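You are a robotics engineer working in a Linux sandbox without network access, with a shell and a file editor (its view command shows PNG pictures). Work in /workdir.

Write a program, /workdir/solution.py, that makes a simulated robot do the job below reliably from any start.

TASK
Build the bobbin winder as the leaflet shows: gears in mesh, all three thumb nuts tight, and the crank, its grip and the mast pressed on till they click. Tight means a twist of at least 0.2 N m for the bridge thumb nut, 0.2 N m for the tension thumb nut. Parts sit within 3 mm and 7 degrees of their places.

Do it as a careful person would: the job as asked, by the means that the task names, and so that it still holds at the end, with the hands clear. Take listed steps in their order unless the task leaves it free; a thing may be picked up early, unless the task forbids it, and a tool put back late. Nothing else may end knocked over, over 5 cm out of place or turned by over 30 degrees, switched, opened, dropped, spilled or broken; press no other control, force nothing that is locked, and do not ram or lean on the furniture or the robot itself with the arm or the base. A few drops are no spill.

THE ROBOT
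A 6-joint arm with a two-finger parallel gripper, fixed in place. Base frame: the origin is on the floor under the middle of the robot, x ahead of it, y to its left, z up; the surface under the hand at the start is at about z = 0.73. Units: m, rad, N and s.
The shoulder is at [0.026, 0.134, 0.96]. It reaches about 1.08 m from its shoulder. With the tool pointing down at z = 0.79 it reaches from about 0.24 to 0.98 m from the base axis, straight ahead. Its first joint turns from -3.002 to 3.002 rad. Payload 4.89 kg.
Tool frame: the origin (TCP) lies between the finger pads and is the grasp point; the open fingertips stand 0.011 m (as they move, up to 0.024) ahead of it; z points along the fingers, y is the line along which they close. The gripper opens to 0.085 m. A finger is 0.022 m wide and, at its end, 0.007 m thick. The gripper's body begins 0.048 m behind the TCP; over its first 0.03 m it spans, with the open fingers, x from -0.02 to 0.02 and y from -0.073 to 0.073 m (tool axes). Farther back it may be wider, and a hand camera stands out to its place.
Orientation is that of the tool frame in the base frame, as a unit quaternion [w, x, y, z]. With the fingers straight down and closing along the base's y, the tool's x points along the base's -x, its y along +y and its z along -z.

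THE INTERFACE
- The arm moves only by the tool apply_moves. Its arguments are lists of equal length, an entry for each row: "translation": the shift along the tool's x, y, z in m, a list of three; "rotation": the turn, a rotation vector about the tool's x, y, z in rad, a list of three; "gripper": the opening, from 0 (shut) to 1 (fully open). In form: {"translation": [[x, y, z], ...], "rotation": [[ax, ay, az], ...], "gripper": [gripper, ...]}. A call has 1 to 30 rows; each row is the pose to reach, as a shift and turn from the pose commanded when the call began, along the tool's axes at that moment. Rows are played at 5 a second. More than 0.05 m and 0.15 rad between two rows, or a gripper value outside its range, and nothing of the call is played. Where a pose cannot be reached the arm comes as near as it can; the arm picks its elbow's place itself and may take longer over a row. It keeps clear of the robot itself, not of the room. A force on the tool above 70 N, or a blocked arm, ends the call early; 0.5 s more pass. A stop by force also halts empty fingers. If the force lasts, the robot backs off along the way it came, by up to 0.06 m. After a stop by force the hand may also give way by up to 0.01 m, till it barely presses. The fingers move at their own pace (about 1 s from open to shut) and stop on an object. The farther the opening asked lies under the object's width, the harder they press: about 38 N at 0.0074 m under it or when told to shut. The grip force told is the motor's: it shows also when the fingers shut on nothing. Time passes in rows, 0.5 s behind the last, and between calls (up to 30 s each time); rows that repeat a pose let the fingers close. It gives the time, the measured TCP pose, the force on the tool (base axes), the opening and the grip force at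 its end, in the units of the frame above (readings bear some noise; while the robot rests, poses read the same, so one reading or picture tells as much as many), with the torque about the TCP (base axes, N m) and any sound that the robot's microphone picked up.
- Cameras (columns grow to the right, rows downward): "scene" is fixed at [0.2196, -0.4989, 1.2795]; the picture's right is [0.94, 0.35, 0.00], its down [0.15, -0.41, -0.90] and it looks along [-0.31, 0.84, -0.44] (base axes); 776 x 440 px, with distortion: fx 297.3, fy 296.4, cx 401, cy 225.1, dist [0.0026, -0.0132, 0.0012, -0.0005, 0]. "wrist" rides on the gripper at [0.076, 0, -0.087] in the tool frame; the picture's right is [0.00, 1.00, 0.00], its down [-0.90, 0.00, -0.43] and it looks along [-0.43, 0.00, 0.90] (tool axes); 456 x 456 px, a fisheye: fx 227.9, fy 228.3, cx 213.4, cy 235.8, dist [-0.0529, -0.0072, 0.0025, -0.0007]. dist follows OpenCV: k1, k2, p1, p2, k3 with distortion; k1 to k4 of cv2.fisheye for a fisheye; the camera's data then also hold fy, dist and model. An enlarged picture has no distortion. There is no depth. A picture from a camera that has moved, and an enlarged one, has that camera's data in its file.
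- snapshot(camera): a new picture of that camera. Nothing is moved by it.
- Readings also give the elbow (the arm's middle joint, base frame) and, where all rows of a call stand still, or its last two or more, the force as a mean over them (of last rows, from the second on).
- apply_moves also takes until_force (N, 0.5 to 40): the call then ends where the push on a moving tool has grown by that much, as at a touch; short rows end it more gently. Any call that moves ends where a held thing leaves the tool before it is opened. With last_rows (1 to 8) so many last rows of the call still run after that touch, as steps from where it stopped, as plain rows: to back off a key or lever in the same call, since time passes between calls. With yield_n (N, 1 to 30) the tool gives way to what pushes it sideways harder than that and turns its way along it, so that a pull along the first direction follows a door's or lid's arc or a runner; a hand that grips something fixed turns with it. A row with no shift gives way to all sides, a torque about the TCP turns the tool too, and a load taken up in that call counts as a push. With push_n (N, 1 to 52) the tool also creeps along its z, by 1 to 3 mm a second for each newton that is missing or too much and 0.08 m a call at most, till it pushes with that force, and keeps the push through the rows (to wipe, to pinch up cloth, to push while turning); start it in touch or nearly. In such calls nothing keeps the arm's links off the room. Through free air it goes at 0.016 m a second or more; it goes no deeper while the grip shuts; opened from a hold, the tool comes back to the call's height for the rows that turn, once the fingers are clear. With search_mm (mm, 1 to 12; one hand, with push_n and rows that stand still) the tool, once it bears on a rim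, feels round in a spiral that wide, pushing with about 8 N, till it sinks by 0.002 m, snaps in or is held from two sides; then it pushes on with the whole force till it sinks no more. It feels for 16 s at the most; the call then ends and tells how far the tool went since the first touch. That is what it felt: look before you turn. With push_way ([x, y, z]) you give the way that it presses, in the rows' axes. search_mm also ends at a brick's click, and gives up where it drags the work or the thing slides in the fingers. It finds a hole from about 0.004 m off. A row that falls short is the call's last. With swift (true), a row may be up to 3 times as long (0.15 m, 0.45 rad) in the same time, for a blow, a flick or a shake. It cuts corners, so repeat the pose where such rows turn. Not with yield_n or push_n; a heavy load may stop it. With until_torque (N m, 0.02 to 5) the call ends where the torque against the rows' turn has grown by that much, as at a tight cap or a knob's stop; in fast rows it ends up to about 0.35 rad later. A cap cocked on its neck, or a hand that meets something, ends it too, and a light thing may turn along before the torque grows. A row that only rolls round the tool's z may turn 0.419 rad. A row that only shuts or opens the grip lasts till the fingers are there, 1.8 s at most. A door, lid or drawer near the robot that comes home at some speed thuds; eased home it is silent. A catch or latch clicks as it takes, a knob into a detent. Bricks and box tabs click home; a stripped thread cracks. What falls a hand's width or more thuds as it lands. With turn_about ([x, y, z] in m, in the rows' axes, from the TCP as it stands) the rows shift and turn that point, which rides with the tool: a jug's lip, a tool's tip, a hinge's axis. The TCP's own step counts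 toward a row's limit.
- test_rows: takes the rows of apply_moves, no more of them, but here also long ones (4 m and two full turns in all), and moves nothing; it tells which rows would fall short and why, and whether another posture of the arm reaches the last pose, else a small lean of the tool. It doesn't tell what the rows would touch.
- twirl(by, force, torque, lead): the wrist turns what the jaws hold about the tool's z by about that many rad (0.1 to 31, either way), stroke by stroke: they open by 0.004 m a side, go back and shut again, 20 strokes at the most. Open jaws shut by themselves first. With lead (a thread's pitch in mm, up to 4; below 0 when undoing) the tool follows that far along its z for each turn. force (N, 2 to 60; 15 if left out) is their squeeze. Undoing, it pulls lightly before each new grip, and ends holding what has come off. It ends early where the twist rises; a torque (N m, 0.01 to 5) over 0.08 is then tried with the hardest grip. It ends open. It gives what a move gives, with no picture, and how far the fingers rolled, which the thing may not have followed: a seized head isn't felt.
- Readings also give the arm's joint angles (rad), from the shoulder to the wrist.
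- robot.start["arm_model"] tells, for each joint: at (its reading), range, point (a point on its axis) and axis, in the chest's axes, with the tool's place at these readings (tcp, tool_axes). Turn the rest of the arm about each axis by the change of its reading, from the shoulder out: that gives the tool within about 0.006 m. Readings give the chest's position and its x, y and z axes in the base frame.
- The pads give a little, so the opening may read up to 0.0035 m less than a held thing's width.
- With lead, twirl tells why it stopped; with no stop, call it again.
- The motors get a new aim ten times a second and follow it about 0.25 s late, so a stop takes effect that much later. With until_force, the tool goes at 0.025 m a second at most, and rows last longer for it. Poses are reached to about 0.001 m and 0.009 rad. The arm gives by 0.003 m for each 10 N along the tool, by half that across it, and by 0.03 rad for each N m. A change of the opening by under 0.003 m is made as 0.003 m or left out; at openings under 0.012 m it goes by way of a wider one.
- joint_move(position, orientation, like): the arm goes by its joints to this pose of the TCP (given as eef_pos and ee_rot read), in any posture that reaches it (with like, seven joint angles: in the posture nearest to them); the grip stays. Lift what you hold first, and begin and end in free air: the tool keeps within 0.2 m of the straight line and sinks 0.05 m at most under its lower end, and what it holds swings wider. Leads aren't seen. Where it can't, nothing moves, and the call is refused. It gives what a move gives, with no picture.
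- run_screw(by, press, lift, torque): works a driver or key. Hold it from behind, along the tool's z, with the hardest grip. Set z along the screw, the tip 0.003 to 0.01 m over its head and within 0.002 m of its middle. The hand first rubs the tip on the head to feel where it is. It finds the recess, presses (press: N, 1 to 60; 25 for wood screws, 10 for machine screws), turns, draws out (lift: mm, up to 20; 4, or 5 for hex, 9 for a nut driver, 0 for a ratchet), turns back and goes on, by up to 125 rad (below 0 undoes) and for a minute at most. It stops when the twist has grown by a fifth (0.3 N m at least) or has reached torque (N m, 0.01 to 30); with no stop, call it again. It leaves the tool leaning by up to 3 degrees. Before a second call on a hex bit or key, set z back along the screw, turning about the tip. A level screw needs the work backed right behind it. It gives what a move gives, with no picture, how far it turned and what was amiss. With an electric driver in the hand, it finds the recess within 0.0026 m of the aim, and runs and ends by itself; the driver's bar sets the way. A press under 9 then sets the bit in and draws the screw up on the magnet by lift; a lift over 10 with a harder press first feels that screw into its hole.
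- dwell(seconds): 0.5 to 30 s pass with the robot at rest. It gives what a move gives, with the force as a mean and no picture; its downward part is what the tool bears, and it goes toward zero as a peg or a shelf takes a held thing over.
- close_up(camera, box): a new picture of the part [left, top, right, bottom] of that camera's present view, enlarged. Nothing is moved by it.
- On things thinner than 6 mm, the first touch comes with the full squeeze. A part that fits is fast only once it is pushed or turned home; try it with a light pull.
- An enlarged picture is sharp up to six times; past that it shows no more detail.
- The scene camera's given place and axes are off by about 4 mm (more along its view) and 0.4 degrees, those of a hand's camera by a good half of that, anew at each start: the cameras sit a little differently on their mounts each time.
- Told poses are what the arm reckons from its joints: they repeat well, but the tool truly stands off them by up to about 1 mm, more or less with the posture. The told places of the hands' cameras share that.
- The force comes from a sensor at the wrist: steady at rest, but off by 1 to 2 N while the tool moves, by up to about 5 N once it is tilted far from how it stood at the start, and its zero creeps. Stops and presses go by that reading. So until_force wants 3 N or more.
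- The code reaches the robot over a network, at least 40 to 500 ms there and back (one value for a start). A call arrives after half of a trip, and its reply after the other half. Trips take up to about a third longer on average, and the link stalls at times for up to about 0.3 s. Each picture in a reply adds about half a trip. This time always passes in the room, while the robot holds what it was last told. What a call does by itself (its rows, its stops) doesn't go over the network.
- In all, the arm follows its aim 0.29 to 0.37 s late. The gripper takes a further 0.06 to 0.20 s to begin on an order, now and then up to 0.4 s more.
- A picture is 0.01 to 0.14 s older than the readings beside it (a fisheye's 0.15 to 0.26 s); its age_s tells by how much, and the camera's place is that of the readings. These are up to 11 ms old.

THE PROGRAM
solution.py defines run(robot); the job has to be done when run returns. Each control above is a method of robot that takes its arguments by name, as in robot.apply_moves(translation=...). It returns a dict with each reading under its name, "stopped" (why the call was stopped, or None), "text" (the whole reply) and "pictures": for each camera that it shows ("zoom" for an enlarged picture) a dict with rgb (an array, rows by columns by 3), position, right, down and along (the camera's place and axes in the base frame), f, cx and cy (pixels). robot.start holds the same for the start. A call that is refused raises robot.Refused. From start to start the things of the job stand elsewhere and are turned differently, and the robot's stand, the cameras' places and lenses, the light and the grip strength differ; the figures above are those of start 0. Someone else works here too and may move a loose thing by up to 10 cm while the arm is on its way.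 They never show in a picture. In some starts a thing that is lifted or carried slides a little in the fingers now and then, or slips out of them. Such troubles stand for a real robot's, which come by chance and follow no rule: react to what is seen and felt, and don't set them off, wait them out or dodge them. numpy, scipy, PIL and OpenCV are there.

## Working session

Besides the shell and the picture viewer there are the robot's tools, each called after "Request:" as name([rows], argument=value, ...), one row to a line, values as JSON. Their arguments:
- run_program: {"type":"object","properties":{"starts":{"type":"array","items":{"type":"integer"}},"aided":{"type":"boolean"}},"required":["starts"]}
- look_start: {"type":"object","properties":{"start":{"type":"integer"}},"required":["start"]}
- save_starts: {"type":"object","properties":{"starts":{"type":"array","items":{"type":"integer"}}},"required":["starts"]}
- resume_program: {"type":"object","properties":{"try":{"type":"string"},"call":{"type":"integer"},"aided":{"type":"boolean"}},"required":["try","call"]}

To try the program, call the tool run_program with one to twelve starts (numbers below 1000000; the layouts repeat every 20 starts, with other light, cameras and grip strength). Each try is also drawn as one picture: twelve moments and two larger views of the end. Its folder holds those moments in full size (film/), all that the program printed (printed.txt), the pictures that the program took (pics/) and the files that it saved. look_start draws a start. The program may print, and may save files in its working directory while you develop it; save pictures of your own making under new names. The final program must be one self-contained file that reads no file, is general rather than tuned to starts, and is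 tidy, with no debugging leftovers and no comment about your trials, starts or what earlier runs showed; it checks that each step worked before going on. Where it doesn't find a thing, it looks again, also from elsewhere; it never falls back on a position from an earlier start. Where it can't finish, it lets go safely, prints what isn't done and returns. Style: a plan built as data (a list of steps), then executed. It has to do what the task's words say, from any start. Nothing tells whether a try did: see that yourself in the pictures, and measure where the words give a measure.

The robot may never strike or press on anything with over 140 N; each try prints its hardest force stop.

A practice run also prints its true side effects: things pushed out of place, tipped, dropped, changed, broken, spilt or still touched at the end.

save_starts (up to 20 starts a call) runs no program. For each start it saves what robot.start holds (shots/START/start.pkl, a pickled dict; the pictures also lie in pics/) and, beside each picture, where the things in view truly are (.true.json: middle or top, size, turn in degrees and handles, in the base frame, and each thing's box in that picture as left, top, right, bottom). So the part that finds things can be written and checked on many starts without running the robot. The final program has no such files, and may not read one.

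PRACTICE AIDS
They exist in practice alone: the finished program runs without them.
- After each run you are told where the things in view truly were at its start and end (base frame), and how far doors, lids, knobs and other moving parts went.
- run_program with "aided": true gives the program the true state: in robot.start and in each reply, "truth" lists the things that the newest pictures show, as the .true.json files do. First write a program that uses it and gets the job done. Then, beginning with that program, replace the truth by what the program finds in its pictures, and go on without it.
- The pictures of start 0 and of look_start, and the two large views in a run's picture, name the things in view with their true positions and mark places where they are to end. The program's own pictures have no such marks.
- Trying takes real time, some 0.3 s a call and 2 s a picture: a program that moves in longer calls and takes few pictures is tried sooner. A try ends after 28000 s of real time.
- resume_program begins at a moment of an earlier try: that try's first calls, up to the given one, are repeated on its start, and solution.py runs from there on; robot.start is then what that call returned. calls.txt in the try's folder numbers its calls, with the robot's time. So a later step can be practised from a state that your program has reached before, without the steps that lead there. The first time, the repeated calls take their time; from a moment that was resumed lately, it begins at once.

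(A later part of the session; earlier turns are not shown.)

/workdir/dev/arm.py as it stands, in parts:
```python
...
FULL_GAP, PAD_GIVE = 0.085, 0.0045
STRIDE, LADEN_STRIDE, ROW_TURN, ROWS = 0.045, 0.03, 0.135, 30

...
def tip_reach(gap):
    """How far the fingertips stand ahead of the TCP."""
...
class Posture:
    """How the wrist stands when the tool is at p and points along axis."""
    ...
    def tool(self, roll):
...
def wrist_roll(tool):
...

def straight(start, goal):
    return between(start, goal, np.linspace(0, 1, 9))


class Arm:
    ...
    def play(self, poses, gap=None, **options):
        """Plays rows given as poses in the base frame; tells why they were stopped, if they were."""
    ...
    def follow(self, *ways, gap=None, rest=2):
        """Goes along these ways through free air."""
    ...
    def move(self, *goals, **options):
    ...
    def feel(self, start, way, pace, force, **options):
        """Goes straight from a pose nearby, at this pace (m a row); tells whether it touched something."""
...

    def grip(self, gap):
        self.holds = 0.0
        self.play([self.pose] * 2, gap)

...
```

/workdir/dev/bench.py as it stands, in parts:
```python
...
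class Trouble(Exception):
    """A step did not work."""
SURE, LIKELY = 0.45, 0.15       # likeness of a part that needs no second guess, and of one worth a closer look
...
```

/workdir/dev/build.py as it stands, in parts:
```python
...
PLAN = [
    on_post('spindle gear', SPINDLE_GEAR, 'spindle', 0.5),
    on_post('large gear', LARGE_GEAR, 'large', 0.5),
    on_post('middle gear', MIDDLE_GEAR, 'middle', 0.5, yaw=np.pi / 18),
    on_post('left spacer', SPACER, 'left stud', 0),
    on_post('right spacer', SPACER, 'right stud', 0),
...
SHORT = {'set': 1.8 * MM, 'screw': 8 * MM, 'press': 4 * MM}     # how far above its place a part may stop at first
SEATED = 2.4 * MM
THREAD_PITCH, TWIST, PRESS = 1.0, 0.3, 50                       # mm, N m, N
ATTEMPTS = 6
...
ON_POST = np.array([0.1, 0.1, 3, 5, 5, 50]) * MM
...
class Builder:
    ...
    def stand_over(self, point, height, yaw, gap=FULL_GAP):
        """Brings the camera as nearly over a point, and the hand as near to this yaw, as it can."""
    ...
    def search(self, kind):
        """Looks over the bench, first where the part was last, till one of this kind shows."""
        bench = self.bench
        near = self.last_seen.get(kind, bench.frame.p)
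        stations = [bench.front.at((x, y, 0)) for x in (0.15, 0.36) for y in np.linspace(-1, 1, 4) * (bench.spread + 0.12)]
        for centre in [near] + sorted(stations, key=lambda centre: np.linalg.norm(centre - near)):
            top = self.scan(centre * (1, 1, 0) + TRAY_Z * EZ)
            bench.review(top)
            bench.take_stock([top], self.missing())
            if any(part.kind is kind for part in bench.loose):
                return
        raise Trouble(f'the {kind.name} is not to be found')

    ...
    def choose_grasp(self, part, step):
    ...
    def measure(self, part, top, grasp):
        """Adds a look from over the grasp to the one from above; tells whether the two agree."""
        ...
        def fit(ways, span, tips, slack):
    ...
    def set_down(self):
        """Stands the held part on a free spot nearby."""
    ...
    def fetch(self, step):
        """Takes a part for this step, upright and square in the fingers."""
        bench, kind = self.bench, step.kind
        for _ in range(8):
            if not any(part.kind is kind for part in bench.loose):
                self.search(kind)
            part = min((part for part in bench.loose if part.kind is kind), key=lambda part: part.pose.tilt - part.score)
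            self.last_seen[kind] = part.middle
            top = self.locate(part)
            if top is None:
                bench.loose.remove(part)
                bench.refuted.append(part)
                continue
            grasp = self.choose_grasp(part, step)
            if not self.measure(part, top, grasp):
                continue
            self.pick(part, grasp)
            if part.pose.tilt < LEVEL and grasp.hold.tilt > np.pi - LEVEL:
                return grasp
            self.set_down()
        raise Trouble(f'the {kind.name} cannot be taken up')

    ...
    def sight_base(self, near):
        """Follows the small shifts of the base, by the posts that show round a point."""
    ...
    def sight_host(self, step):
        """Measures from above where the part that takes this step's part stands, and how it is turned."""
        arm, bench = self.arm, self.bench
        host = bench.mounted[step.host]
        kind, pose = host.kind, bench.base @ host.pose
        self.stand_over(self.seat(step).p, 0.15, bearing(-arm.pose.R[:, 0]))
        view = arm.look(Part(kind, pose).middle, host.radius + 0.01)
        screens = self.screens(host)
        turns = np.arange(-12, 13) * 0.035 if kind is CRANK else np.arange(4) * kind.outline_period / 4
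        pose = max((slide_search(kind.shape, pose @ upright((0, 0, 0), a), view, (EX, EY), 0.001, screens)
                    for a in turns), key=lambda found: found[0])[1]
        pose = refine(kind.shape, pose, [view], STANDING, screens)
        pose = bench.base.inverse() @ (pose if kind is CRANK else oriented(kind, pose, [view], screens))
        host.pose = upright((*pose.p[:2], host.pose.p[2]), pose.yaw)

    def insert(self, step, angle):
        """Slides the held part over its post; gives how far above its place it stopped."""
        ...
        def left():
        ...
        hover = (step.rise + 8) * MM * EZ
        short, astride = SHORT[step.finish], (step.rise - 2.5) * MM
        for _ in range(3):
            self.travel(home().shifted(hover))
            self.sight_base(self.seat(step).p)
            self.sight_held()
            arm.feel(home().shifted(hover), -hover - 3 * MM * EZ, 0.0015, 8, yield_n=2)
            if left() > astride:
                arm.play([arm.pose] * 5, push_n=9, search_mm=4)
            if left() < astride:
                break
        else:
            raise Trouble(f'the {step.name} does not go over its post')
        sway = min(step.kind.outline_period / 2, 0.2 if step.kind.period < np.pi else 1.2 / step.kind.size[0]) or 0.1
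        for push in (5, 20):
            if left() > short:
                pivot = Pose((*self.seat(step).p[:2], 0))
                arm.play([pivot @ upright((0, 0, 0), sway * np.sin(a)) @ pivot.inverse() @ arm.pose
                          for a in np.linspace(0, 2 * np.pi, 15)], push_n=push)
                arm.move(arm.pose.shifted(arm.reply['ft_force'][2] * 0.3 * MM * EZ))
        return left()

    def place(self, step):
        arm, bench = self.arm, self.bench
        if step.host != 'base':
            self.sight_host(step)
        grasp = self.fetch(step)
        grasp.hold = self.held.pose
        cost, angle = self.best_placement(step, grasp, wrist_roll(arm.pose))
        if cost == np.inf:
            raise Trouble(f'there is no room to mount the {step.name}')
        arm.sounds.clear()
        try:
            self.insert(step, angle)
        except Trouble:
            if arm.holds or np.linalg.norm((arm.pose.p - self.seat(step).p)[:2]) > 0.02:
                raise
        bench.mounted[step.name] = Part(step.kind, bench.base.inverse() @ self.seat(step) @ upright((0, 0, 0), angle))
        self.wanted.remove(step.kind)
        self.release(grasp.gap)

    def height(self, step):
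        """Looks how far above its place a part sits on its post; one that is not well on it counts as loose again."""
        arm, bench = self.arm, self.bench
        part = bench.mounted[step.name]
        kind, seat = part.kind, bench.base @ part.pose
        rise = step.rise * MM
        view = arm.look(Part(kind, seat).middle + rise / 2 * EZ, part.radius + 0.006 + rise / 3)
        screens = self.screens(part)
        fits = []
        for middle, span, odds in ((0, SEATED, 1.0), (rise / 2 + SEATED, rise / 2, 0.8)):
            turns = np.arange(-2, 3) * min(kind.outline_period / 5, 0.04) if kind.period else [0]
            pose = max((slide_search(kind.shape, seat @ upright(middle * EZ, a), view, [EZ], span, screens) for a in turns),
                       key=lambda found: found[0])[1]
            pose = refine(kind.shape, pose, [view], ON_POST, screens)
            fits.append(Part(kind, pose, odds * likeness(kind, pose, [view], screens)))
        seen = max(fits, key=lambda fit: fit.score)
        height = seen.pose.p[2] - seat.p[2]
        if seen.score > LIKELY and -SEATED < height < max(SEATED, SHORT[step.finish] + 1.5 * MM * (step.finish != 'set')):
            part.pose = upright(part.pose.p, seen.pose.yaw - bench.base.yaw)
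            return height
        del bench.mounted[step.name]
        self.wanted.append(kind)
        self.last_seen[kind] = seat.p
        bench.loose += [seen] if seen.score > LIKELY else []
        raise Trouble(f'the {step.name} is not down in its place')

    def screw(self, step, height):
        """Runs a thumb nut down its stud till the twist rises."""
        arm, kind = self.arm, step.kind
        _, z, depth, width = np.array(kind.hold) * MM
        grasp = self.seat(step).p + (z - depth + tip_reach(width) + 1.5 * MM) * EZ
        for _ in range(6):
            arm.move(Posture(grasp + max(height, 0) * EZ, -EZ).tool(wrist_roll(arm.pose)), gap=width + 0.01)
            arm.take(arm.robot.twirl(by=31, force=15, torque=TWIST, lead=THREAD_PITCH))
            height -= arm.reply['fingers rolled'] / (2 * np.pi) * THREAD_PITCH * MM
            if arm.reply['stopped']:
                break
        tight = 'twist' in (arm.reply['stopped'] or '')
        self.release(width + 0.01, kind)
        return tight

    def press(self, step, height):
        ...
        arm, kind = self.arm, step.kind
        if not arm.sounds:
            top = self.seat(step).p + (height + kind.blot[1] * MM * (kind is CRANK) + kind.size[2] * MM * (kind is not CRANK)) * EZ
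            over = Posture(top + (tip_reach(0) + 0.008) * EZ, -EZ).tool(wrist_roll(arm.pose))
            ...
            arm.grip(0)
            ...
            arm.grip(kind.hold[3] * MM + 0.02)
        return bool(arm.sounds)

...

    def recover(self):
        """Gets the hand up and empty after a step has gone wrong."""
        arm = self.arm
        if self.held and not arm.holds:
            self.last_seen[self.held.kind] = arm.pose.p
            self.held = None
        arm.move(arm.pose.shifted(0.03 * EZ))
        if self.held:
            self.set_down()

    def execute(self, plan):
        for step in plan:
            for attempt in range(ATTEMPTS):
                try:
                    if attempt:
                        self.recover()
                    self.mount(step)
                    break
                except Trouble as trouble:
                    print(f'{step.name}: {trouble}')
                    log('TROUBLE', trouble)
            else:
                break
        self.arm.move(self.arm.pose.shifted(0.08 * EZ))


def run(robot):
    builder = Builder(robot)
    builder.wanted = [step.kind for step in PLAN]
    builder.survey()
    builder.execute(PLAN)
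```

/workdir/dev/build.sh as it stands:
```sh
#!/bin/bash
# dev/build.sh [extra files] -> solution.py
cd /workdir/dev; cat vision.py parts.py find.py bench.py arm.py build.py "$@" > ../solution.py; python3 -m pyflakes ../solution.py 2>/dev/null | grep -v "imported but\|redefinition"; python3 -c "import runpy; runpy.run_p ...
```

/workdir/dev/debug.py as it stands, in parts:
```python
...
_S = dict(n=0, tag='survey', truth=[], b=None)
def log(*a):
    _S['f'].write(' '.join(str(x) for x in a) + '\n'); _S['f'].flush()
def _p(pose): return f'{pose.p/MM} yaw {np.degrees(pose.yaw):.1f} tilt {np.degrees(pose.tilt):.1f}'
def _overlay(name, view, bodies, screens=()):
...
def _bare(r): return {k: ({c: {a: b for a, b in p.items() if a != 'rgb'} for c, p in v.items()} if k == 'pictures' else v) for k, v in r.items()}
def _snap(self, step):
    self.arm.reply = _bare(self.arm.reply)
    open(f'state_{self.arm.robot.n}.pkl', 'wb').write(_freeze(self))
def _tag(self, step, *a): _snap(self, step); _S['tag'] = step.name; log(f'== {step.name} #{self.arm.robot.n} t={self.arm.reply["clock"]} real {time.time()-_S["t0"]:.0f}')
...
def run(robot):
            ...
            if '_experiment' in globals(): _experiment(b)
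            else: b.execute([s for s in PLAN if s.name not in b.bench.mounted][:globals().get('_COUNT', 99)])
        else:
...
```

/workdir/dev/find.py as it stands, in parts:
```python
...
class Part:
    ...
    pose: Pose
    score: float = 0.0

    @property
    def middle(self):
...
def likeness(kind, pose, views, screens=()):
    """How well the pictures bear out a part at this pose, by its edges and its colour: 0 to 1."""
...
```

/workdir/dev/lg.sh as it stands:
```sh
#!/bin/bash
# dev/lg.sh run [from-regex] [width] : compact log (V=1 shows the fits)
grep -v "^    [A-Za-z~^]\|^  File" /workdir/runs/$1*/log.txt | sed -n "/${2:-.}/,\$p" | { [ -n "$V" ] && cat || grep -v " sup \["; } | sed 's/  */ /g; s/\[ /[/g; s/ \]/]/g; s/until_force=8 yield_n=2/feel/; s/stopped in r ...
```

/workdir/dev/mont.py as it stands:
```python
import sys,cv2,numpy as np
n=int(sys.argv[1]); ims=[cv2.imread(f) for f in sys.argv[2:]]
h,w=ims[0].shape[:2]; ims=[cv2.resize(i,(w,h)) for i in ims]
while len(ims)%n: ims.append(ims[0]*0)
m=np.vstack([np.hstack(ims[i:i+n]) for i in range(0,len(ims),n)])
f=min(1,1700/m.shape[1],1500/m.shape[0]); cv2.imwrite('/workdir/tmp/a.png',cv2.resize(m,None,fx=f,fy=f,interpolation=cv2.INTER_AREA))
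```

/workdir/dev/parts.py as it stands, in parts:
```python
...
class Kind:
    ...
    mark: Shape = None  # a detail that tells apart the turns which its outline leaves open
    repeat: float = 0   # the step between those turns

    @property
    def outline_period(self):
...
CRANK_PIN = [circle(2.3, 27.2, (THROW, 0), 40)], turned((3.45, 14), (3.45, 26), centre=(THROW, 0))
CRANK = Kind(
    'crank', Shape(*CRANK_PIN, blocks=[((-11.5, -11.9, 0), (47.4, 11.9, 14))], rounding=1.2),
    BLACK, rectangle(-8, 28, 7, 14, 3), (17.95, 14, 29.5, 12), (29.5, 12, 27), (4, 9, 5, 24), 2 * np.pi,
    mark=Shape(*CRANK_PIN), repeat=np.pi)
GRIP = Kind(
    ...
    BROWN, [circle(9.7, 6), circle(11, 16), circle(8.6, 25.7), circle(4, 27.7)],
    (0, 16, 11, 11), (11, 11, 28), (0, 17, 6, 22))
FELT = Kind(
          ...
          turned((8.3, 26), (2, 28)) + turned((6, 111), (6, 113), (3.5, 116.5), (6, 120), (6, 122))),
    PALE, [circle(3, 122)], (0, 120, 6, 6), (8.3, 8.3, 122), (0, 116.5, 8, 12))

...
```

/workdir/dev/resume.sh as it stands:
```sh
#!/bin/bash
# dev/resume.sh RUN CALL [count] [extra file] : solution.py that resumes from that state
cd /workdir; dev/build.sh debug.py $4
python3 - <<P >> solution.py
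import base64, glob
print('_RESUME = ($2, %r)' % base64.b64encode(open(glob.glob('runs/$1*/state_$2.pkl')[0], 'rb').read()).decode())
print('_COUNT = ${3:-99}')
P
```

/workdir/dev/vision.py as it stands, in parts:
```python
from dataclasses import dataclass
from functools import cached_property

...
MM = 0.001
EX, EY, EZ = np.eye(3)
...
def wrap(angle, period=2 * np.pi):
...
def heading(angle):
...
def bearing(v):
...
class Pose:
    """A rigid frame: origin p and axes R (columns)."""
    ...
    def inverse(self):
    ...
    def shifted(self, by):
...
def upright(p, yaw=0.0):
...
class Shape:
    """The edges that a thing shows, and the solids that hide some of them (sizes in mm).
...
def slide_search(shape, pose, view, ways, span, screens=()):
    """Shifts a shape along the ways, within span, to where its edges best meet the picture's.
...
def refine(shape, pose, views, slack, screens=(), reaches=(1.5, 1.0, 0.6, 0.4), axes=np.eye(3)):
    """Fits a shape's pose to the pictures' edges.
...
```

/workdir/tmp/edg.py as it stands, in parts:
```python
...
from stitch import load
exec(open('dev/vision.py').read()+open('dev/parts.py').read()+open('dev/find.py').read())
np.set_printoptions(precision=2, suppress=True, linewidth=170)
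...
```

View /workdir/tmp/a.png

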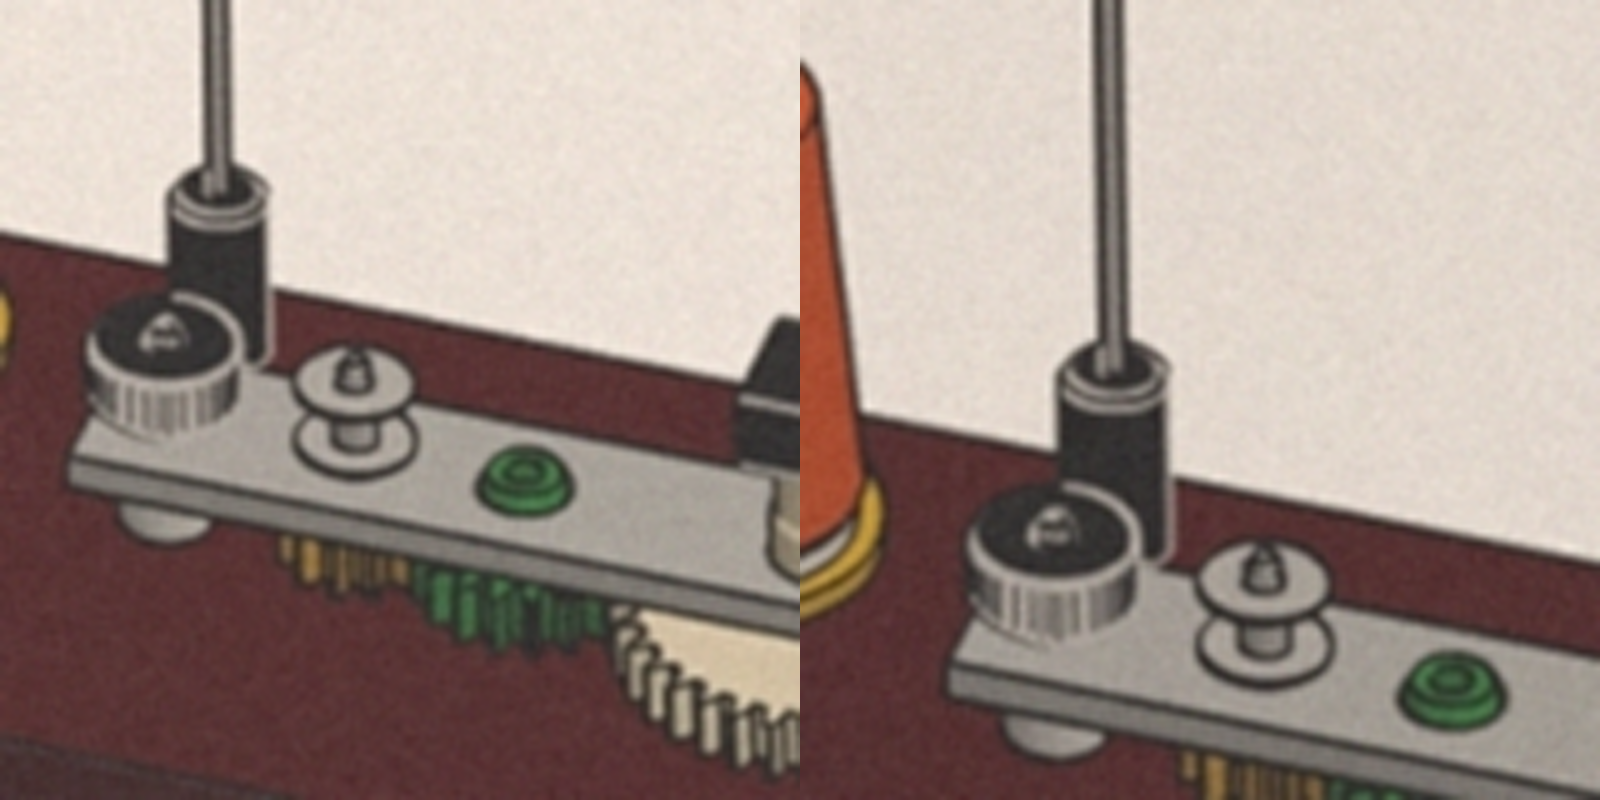

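```bash
cd /workdir && python3 - <<'P'
import re
def sub(f, a, b):
    s = open(f).read(); assert s.count(a) == 1, (f, a, s.count(a)); open(f, 'w').write(s.replace(a, b))
sub('dev/arm.py', "STRIDE, LADEN_STRIDE,", "ARM_GIVE = 0.3 * MM     # for each newton along the tool\nSTRIDE, LADEN_STRIDE,")
sub('dev/arm.py', '''    def grip(self, gap):
''', '''    def push(self, rows, force, **options):
        """Plays rows while it presses along the tool, then lets the pressure go."""
        self.play(rows, push_n=force, **options)
        self.play([self.pose.shifted(ARM_GIVE * (self.pose.axis @ self.reply['ft_force']) * self.pose.axis)] * 2)

    def grip(self, gap):
''')
sub('dev/arm.py', '''def straight(start, goal):''', '''def swivelled(tool, pivot, angles):
    """The tool's poses as it is turned by these angles about the upright through a point."""
    return [upright(pivot, angle) @ tool.shifted(-pivot) for angle in angles]


def straight(start, goal):''')
sub('dev/parts.py', '''    repeat: float = 0   # the step between those turns
''', '''    repeat: float = 0   # the step between those turns
    crown: float = 0    # the height of the face on which it is pressed home
''')
sub('dev/parts.py', "mark=Shape(*CRANK_PIN), repeat=np.pi)", "mark=Shape(*CRANK_PIN), repeat=np.pi, crown=14)")
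sub('dev/parts.py', "(0, 16, 11, 11), (11, 11, 28), (0, 17, 6, 22))", "(0, 16, 11, 11), (11, 11, 28), (0, 17, 6, 22), crown=28)")
sub('dev/parts.py', "(8.3, 8.3, 122), (0, 116.5, 8, 12))", "(8.3, 8.3, 122), (0, 116.5, 8, 12), crown=122)")
sub('dev/build.py', "arm.play([arm.pose] * 5, push_n=9, search_mm=4)", "arm.push([arm.pose] * 5, 9, search_mm=4)")
sub('dev/build.py', '''        for push in (5, 20):
            if left() > short:
                pivot = Pose((*self.seat(step).p[:2], 0))
                arm.play([pivot @ upright((0, 0, 0), sway * np.sin(a)) @ pivot.inverse() @ arm.pose
                          for a in np.linspace(0, 2 * np.pi, 15)], push_n=push)
                arm.move(arm.pose.shifted(arm.reply['ft_force'][2] * 0.3 * MM * EZ))
        return left()
''', '''        for force in (5, 20):
            if left() > short:
                arm.push(swivelled(arm.pose, self.seat(step).p, sway * np.sin(np.linspace(0, 2 * np.pi, 15))), force)
        return left()

    def point_crank(self, step):
        """Turns the held crank, and the gears with it, till it points along the bridge."""
        seat, gear = self.seat(step), self.bench.mounted[step.host]
        off = wrap(seat.yaw - self.bench.base.yaw)
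        if abs(off) > np.radians(2):
            self.arm.follow(swivelled(self.arm.pose, seat.p, np.linspace(0, -off, 12)))
            gear.pose = upright(gear.pose.p, gear.pose.yaw - off)
''')
sub('dev/build.py', '''            self.insert(step, angle)
''', '''            if self.insert(step, angle) < SHORT[step.finish] and step.kind is CRANK:
                self.point_crank(step)
''')
s = open('dev/build.py').read()
i, j = s.index("            top = self.seat(step).p + (height + kind.blot"), s.index("        return bool(arm.sounds)")
s = s[:i] + '''            top = self.seat(step).p + (max(height, 0) + kind.crown * MM) * EZ
            over = Posture(top + (tip_reach(0) + 0.008) * EZ, -EZ).tool(wrist_roll(arm.pose))
            back = Pose((*arm.pose.p[:2], max(arm.pose.p[2], over.p[2])), arm.pose.R)
            arm.move(back, over, gap=0)
            arm.grip(0)
            if arm.feel(over, -0.014 * EZ, 0.0015, 4):
                arm.push([arm.pose] * 10, PRESS)
            arm.move(over, back)
            arm.grip(kind.hold[3] * MM + 0.02)
''' + s[j:]
open('dev/build.py', 'w').write(s)
P
dev/resume.sh 017_start3 369
```

```text
(no output)
```

Request:
resume_program(try="runs/017_start3", call=369)

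```text
start 3: the program ran to its end; ended at 1285 s after 147 calls; force stops 0; side effects: none; picture: runs/021_start3/film.png
truly, at the start (base frame, m): winder base middle [0.376, 0.397, 0.765], turned 145.0 degrees; large gear middle [0.705, 0.238, 0.762], turned -63.0 degrees; middle gear middle [0.606, 0.215, 0.748], turned -42.0 degrees; spindle gear middle [0.654, 0.172, 0.755], turned -42.0 degrees; bridge spacer middle [0.558, 0.175, 0.744], turned -42.0 degrees; bridge spacer middle [0.6, 0.138, 0.744], turned -42.0 degrees; gear bridge middle [0.549, 0.25, 0.748], turned 48.0 degrees; bare steel bobbin middle [0.03, 0.594, 0.743], turned -115.0 degrees; tension disc middle [0.161, 0.592, 0.747], turned -45.0 degrees; tension disc middle [0.211, 0.541, 0.747], turned -45.0 degrees; tension felt middle [0.11, 0.643, 0.747], turned -45.0 degrees; tension spring middle [0.186, 0.786, 0.737], turned 91.0 degrees; cone holder middle [0.196, 0.651, 0.753], turned -94.0 degrees; small thread cone middle [0.325, 0.752, 0.769], turned -1.0 degrees; bridge thumb nut middle [0.602, 0.067, 0.744], turned 75.0 degrees; bridge thumb nut middle [0.113, 0.556, 0.744], turned 112.0 degrees
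truly, at the end (base frame, m): winder base middle [0.375, 0.397, 0.765], turned 145.0 degrees; large gear middle [0.316, 0.437, 0.772], turned -27.0 degrees; middle gear middle [0.361, 0.407, 0.758], turned -26.0 degrees; spindle gear middle [0.385, 0.39, 0.765], turned -82.0 degrees; gear bridge middle [0.342, 0.42, 0.763], turned 145.0 degrees; bare steel bobbin middle [0.385, 0.39, 0.774], turned -136.0 degrees; tension disc middle [0.48, 0.372, 0.762], turned -104.0 degrees; tension disc middle [0.481, 0.372, 0.767], turned -83.0 degrees; tension spring middle [0.186, 0.786, 0.737], turned 91.0 degrees; cone holder middle [0.196, 0.651, 0.753], turned -94.0 degrees; small thread cone middle [0.325, 0.752, 0.769], turned -1.0 degrees; bridge thumb nut middle [0.413, 0.37, 0.773], turned 87.0 degrees; bridge thumb nut middle [0.27, 0.469, 0.773], turned 68.0 degrees; winder crank middle [0.297, 0.506, 0.759], turned -39.0 degrees; crank grip middle [0.228, 0.403, 0.74], turned -147.0 degrees; tension thumb nut middle [0.173, 0.73, 0.744], turned -71.0 degrees
bobbin: the bobbin is not down in its place
bobbin: the bobbin cannot be taken up
bobbin: the bobbin cannot be taken up
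bobbin: the bobbin cannot be taken up
bobbin: the fingers cannot get at the bobbin
bobbin: the fingers cannot get at the bobbin
```

```bash
cd /workdir && dev/lg.sh 021 | head -70; head -c 600 runs/021_start3/calls.txt; wc -l runs/021_start3/calls.txt
```

```text
== bobbin #369 t=1190.7 real 0
 host [-12.58 2.03 0.76] yaw -112.5 tilt 0.0
 grasp [29.44 594.32 737.] yaw -5.0 tilt 0.0 sc 0.88 cost 2.08 gap 30 pitch 0 roll 1.48 [0. 0. 28.27]
 measured True [29.39 594.31 737.01] yaw -3.9 tilt 0.0 sc 1.01
 #377 t 1036.8 z 766.1 gap 19.8 gf 43.6 F [0.2 0.5 0.5] Tz 0.0 
 held [0.02 -0.24 29.07] tilt 0.0 yaw -9.8 sc 0.83
 held [-0.01 -0.19 29.07] tilt 0.0 yaw -9.8 sc 0.80
 #383 feel t 1048.5 z 806.3 gap 19.8 gf 43.8 F [0.3 0.4 0.6] Tz 0.0 STOP: touch 
 #384 push_n=5 t 1052.3 z 805.7 gap 19.8 gf 43.6 F [0.4 0.6 3.] Tz -0.01 
 #386 push_n=20 t 1057.3 z 796.0 gap 19.5 gf 43.7 F [-1.4 0.2 17.4] Tz -0.07 
 #387 t 1058.5 z 796.0 gap 19.5 gf 43.3 F [0.9 2. 5.8] Tz -0.01 
 left -1.34 side [2.97 0.92]
 #388 t 1060.5 z 796.0 gap 30.4 gf 0.1 F [0.1 0.3 0.4] Tz 0.0 
TROUBLE the bobbin is not down in its place
== bobbin #391 t=1064.2 real 79
 host [-13.84 0.32 0.76] yaw -97.5 tilt 0.0
stock thread mast 0.71; bobbin 0.31^92 [2]
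 grasp [386.88 354.11 775.89] yaw 52.0 tilt 88.3 sc 0.31 cost 4.15 gap 30 pitch 60 roll -2.85 [-0.2 -0. 22.27]
 measured False [387.27 353.67 780.29] yaw 52.0 tilt 88.2 sc 0.21
 grasp [387.17 353.6 780.22] yaw 52.5 tilt 87.2 sc 0.21 cost 3.18 gap 30 pitch 60 roll -2.84 [-0.2 0. 22.27]
 measured False [387.71 353.02 783.65] yaw 52.5 tilt 87.2 sc 0.22
 grasp [390.05 351.13 783.61] yaw 52.9 tilt 87.0 sc 0.22 cost 2.86 gap 30 pitch 60 roll -2.83 [-0.2 -0. 22.27]
 measured False [390.14 350.53 792.22] yaw 67.3 tilt 87.0 sc 0.23
 grasp [386.5 352.86 792.2] yaw 67.0 tilt 87.0 sc 0.23 cost 2.17 gap 30 pitch 60 roll -2.84 [-5.2 0. 22.27]
 measured False [386.53 352.78 793.09] yaw 67.2 tilt 87.0 sc 0.23
 grasp [383.25 355.42 792.97] yaw 66.9 tilt 86.9 sc 0.23 cost 2.15 gap 30 pitch 60 roll -2.85 [-5.2 -0. 22.27]
 measured False [382.17 356.1 794.07] yaw 66.5 tilt 86.9 sc 0.23
 grasp [379.97 357.49 794.29] yaw 67.3 tilt 87.1 sc 0.23 cost 2.07 gap 30 pitch 60 roll -2.85 [-5.2 -0. 22.27]
 measured False [379.67 357.72 793.96] yaw 67.5 tilt 87.1 sc 0.23
 grasp [380.3 357.31 793.95] yaw 66.9 tilt 87.0 sc 0.23 cost 2.08 gap 30 pitch 60 roll -2.85 [-5.2 0. 22.27]
 measured False [379.85 357.64 793.72] yaw 66.1 tilt 87.0 sc 0.23
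 grasp [377.31 359.24 793.66] yaw 65.5 tilt 86.9 sc 0.23 cost 2.08 gap 30 pitch 60 roll -2.86 [-5.2 0. 22.27]
 measured False [378.16 358.65 793.71] yaw 45.0 tilt 86.9 sc 0.24
TROUBLE the bobbin cannot be taken up
== bobbin #436 t=1136.0 real 133
 host [-13.91 0.4 0.76] yaw -90.0 tilt 0.0
 grasp [373.22 362.43 793.82] yaw 44.8 tilt 87.0 sc 0.24 cost 2.04 gap 30 pitch 60 roll -2.86 [-5.2 -0. 22.27]
 measured False [373.05 362.98 787.07] yaw 44.8 tilt 87.0 sc 0.23
 grasp [369.07 365.59 786.82] yaw 44.7 tilt 87.1 sc 0.23 cost 2.28 gap 30 pitch 60 roll -2.87 [-5.2 -0. 22.27]
 measured False [368.61 365.58 792.11] yaw 44.5 tilt 87.1 sc 0.24
 grasp [367.03 366.24 792.13] yaw 45.2 tilt 86.9 sc 0.24 cost 1.98 gap 30 pitch 60 roll -2.87 [-5.2 0. 22.27]
 measured False [367.11 366.12 793.04] yaw 45.2 tilt 86.9 sc 0.22
 grasp [365.31 367.47 793.1] yaw 45.7 tilt 86.7 sc 0.22 cost 1.93 gap 30 pitch 60 roll -2.88 [-5.2 -0. 22.27]
 measured False [365.33 367.38 794.21] yaw 45.7 tilt 86.7 sc 0.22
 grasp [362.12 370.02 794.13] yaw 44.2 tilt 87.1 sc 0.22 cost 1.90 gap 30 pitch 60 roll -2.88 [-5.2 -0. 22.27]
 measured False [361.79 370.31 793.12] yaw 43.2 tilt 87.1 sc 0.23
 grasp [357.82 372.96 793.14] yaw 43.1 tilt 87.2 sc 0.23 cost 1.91 gap 30 pitch 60 roll -2.89 [-5.2 0. 22.27]
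 measured False [358.41 372.65 791.4] yaw 36.2 tilt 87.2 sc 0.22
 grasp [356.97 373.49 791.27] yaw 37.5 tilt 87.0 sc 0.22 cost 1.93 gap 30 pitch 60 roll -2.89 [-5.2 -0. 22.27]
 measured False [357.95 372.86 790.55] yaw 30.9 tilt 87.0 sc 0.21
 grasp [353.95 375.8 790.6] yaw 29.5 tilt 87.2 sc 0.21 cost 2.66 gap 30 pitch 60 roll -2.69 [-5.2 0. 22.27]
 measured False [354.31 375.44 792.48] yaw 19.2 tilt 87.2 sc 0.22
TROUBLE the bobbin cannot be taken up
== bobbin #471 t=1189.6 real 173
 host [-13.91 0.66 0.76] yaw -82.5 tilt 0.0
 grasp [351.02 377.76 792.44] yaw 21.3 tilt 87.0 sc 0.22 cost 2.60 gap 30 pitch 60 roll -2.69 [-5.2 -0. 22.27]
 measured False [350.57 378.69 782.99] yaw 20.8 tilt 87.0 sc 0.20
 grasp [345.54 382.06 782.94] yaw 22.4 tilt 86.8 sc 0.20 cost 3.43 gap 30 pitch 60 roll -2.70 [-5.2 0. 22.27]
 measured False [345.46 382.46 777.84] yaw 21.8 tilt 86.9 sc 0.21
 grasp [346.4 381.66 777.83] yaw 22.6 tilt 86.8 sc 0.21 cost 4.12 gap 30 pitch 60 roll -2.70 [-0.2 0. 22.27]
 measured False [346.82 381.38 777.63] yaw 22.7 tilt 86.8 sc 0.17
 grasp [344.28 383.03 777.57] yaw 24.2 tilt 86.6 sc 0.17 cost 4.23 gap 30 pitch 60 roll -2.70 [-0.2 -0. 22.27]
 measured False [344.71 382.68 778.45] yaw 24.0 tilt 86.6 sc 0.18
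 grasp [349.9 379.02 778.26] yaw 25.0 tilt 86.5 sc 0.18 cost 4.00 gap 30 pitch 60 roll -2.69 [-0.2 -0. 22.27]
 measured False [349.91 378.99 778.75] yaw 25.3 tilt 86.6 sc 0.13
 grasp [352.66 377.12 778.64] yaw 24.8 tilt 86.6 sc 0.13 cost 3.96 gap 30 pitch 60 roll -2.68 [-0.2 -0. 22.27]
 measured False [352.88 377.42 772.46] yaw 25.2 tilt 86.6 sc 0.13
 grasp [349.99 379.55 772.69] yaw 24.8 tilt 86.6 sc 0.13 cost 5.58 gap 30 pitch 90 roll -2.80 [-6. 0. 19.27]
 measured False [350.48 379.95 762.35] yaw 24.7 tilt 86.6 sc 0.16
 grasp [368.47 394.68 775.8] yaw 57.7 tilt 93.3 sc 0.16 cost 4.68 gap 30 pitch 60 roll 0.41 [-10.2 -0. 23.77]
1 4.5 s apply_moves
2 4.7 s snapshot
3 8.9 s apply_moves
4 9.1 s close_up
5 12.7 s apply_moves
6 12.9 s close_up
7 13.3 s close_up
8 17.6 s apply_moves
9 17.8 s close_up
10 18.2 s close_up
11 21.6 s apply_moves
12 21.8 s close_up
13 22.1 s close_up
14 27.5 s apply_moves
15 27.7 s close_up
16 28.1 s close_up
17 32.5 s apply_moves
18 32.6 s close_up
19 33.0 s close_up
20 36.4 s apply_moves
21 36.6 s close_up
22 37.0 s close_up
23 44.0 s apply_moves
24 45.0 s apply_moves
25 45.2 s close_up
26 45.6 s close_up
27 45.9 s close_up
28 46.2 s close_up
29 46.5 s close_up
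30 46.8 s close_up
31 47.1 s clo516 runs/021_start3/calls.txt
```

View /workdir/runs/021_start3/film.png

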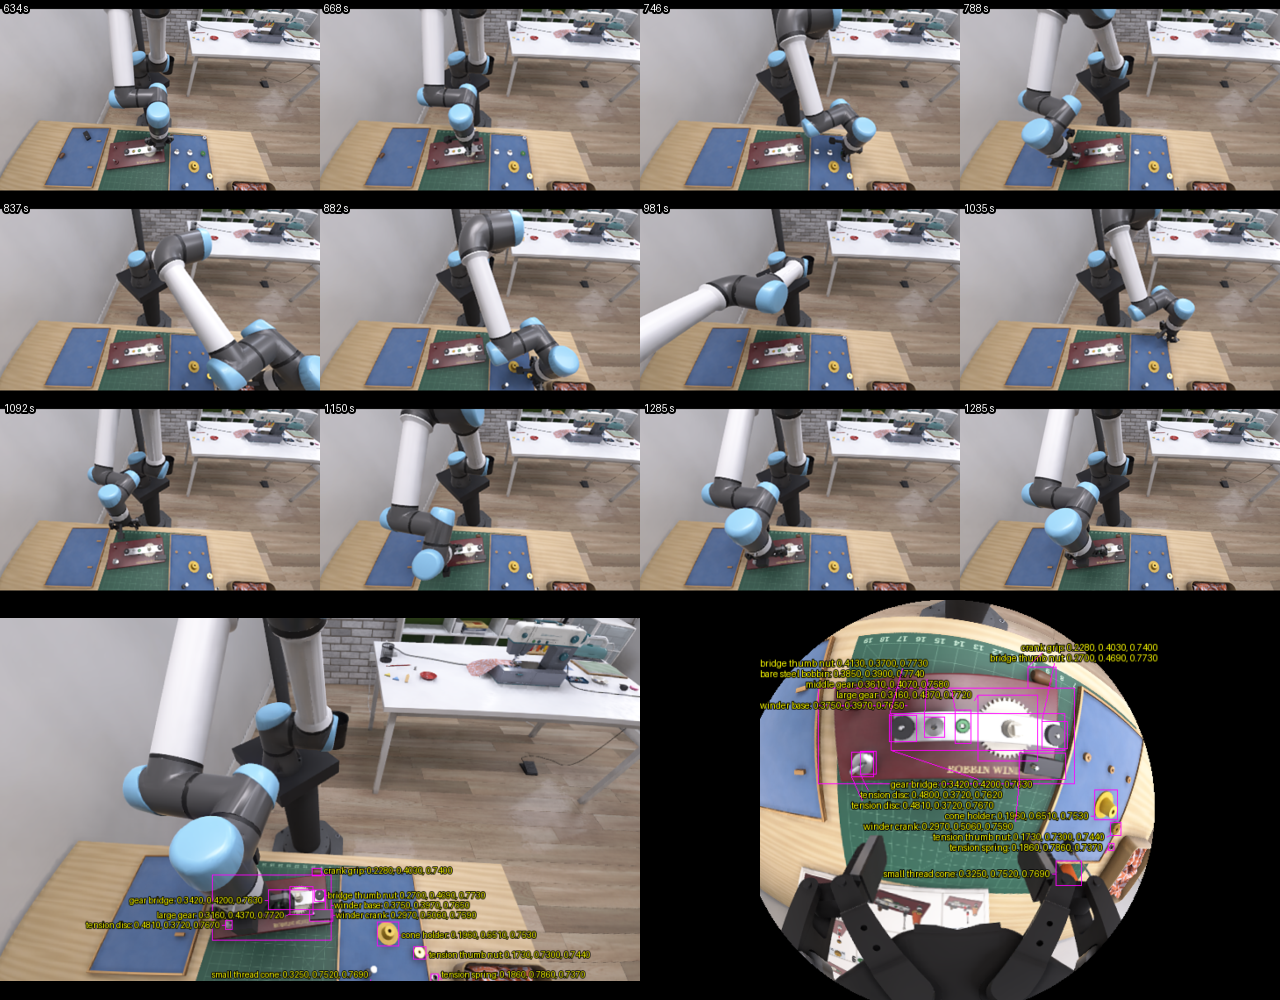

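```bash
cd /workdir && V=1 dev/lg.sh 021 | head -24; python3 dev/mont.py 3 runs/021_start3/o00[1-9]*.png
```

```text
== bobbin #369 t=1190.7 real 0
 sight_host o001 d [-1.31 -0.39 0.] rot [0. -0. -0.05] sup [0.5] z 746.8
 host [-12.58 2.03 0.76] yaw -112.5 tilt 0.0
 locate o002 d [0.08 0.09 0.] rot [-0. 0. 0.] sup [0.98] z 737.0
 grasp [29.44 594.32 737.] yaw -5.0 tilt 0.0 sc 0.88 cost 2.08 gap 30 pitch 0 roll 1.48 [0. 0. 28.27]
 measure o003 d [-0.06 -0.04 -0.08] rot [-0.09 0.22 1.09] sup [0.98, 0.9] z 737.2
 measure o005 d [-0.06 -0.01 0.01] rot [-0. 0. 0.] sup [0.97, 0.9] z 737.0
 measure o007 d [0. 0.03 0.01] rot [-0. 0. -0.] sup [0.97, 0.9] z 737.0
 measured True [29.39 594.31 737.01] yaw -3.9 tilt 0.0 sc 1.01
 #377 t 1036.8 z 766.1 gap 19.8 gf 43.6 F [0.2 0.5 0.5] Tz 0.0 
 fit o009 d [0.08 -0.17 0.] rot [0. 0.02 0.] sup [0.83] z 737.0
 held [0.02 -0.24 29.07] tilt 0.0 yaw -9.8 sc 0.83
 sight_base o010 d [0.03 -0.06 0.] rot [-0. -0. 0.] sup [0.76] z 746.0
 fit o011 d [0.06 -0.02 -0.] rot [-0. 0.02 -0.] sup [0.8] z 792.3
 held [-0.01 -0.19 29.07] tilt 0.0 yaw -9.8 sc 0.80
 #383 feel t 1048.5 z 806.3 gap 19.8 gf 43.8 F [0.3 0.4 0.6] Tz 0.0 STOP: touch 
 #384 push_n=5 t 1052.3 z 805.7 gap 19.8 gf 43.6 F [0.4 0.6 3.] Tz -0.01 
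 #386 push_n=20 t 1057.3 z 796.0 gap 19.5 gf 43.7 F [-1.4 0.2 17.4] Tz -0.07 
 #387 t 1058.5 z 796.0 gap 19.5 gf 43.3 F [0.9 2. 5.8] Tz -0.01 
 left -1.34 side [2.97 0.92]
 #388 t 1060.5 z 796.0 gap 30.4 gf 0.1 F [0.1 0.3 0.4] Tz 0.0 
 height o012 d [0.01 0.02 -0.17] rot [-0.02 0. 0.] sup [0.08] z 770.6
 height o013 d [-0.01 -0.02 1.28] rot [0.04 -0.01 -0.] sup [0.08] z 777.9
TROUBLE the bobbin is not down in its place
```

```bash
cd /workdir && cat > dev/ed.py <<'P'
def sub(f, a, b):
    f = '/workdir/dev/' + f; s = open(f).read(); assert s.count(a) == 1, (f, a, s.count(a)); open(f, 'w').write(s.replace(a, b))
def swap(f, start, end, new):
    f = '/workdir/dev/' + f; s = open(f).read(); assert s.count(start) == 1, (start, s.count(start))
    i = s.index(start); j = s.index(end, i) if end else len(s); open(f, 'w').write(s[:i] + new + s[j:])
P
python3 - <<'P'
exec(open('/workdir/dev/ed.py').read())
sub('arm.py', "ARM_GIVE = 0.3 * MM ", "ARM_GIVE = 0.38 * MM")
sub('find.py', "    score: float = 0.0\n", "    score: float = 0.0\n    doubts: int = 0\n")
sub('build.py', '''            if top is None:
                bench.loose.remove(part)
                bench.refuted.append(part)
                continue
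            grasp = self.choose_grasp(part, step)
            if not self.measure(part, top, grasp):
                continue
''', '''            grasp = top and self.choose_grasp(part, step)
            if not (top and self.measure(part, top, grasp)):
                part.doubts += 1 if top else 2
                if part.doubts > 1:
                    bench.loose.remove(part)
                    bench.refuted.append(part)
                continue
''')
sub('build.py', '''        raise Trouble(f'the {kind.name} is not to be found')''', '''        bench.refuted.clear()
        raise Trouble(f'the {kind.name} is not to be found')''')
sub('build.py', '''        host = bench.mounted[step.host]
        kind, pose = host.kind, bench.base @ host.pose
        self.stand_over(self.seat(step).p, 0.15, bearing(-arm.pose.R[:, 0]))
''', '''        host = bench.mounted[step.host]
        self.stand_over(self.seat(step).p, 0.15, bearing(-arm.pose.R[:, 0]))
        self.sight_base(self.seat(step).p)
        kind, pose = host.kind, bench.base @ host.pose
''')
swap('build.py', '    def height(self, step):', '    def screw(self', '''    def sight_mounted(self, step):
        """The best fit of a mounted part along its post."""
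        part = self.bench.mounted[step.name]
        kind, seat = part.kind, self.bench.base @ part.pose
        rise = step.rise * MM
        view = self.arm.look(Part(kind, seat).middle + rise / 2 * EZ, part.radius + 0.006 + rise / 3)
        screens = self.screens(part)
        turns = np.arange(-2, 3) * min(kind.outline_period / 5, 0.04) if kind.period else [0]
        fits = []
        for middle, span, odds in ((0, SEATED, 1.0), (rise / 2 + SEATED, rise / 2, 0.8)):
            pose = max((slide_search(kind.shape, seat @ upright(middle * EZ, a), view, [EZ], span, screens) for a in turns),
                       key=lambda found: found[0])[1]
            pose = refine(kind.shape, pose, [view], ON_POST, screens)
            fits.append(Part(kind, pose, odds * likeness(kind, pose, [view], screens)))
        return max(fits, key=lambda fit: fit.score)

    def height(self, step):
        """Looks how far above its place a part sits on its post; one that is not well on it counts as loose again."""
        bench, part = self.bench, self.bench.mounted[step.name]
        seat = bench.base @ part.pose
        highest = SEATED if step.finish == 'set' else SHORT[step.finish] + 1.5 * MM
        for look in range(3):
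            if look:
                yaw = bearing(-self.arm.pose.R[:, 0]) + 2.1
                self.stand_over(seat.p - 0.07 * heading(yaw), 0.13 + part.radius, yaw)
                self.sight_base(seat.p)
            seen = self.sight_mounted(step)
            height = seen.pose.p[2] - seat.p[2]
            if seen.score > LIKELY and -SEATED < height < highest:
                part.pose = upright(part.pose.p, seen.pose.yaw - bench.base.yaw)
                return height
        del bench.mounted[step.name]
        self.wanted.append(step.kind)
        self.last_seen[step.kind] = seat.p
        bench.loose += [seen] if seen.score > LIKELY else []
        raise Trouble(f'the {step.name} is not down in its place')

''')
swap('build.py', '    def recover(self):', None, '''    def recover(self):
        """Gets the hand up and empty."""
        arm = self.arm
        if self.held and not arm.holds:
            self.last_seen[self.held.kind] = arm.pose.p
            self.held = None
        arm.move(arm.pose.shifted(0.03 * EZ))
        if self.held:
            self.set_down()

    def persist(self, name, work):
        """Does a piece of work, anew after each trouble; tells whether it got done."""
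        for attempt in range(ATTEMPTS):
            try:
                if attempt:
                    self.recover()
                work()
                return True
            except (Trouble, self.arm.robot.Refused) as trouble:
                print(f'{name}: {trouble}')
        return False

    def withdraw(self):
        self.recover()
        self.arm.move(self.arm.pose.shifted(0.06 * EZ))

    def execute(self, plan):
        """Takes the steps in their order; gives those that are left undone."""
        left = list(plan)
        self.wanted = [step.kind for step in plan]
        if self.persist('survey', self.survey):
            while left and self.persist(left[0].name, partial(self.mount, left[0])):
                left.pop(0)
        self.persist('withdrawal', self.withdraw)
        return left


def run(robot):
    left = Builder(robot).execute(PLAN)
    print('Not done: ' + ', '.join(step.name for step in left) if left else 'The bobbin winder is built.')
''')
sub('vision.py', "from functools import cached_property", "from functools import cached_property, partial")
sub('debug.py', "else: b.execute([s for s in PLAN if s.name not in b.bench.mounted][:globals().get('_COUNT', 99)])", "else: b.survey = lambda: None; w = b.wanted; b.survey = lambda: setattr(b, 'wanted', w); b.execute([s for s in PLAN if s.name not in b.bench.mounted][:globals().get('_COUNT', 99)])")
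sub('debug.py', "def _snap(self, step):\n", "def _snap(self, step):\n    self.__dict__.pop('survey', None)\n")
sub('debug.py', "def _p(pose):", "_print = print\ndef print(*a): log('SAID', *a); _S['said'] = _S.get('said', 0) + 1; _S['said'] < 5 and _print(*a)\ndef _p(pose):")
P
dev/build.sh debug.py
```

```text
(no output)
```

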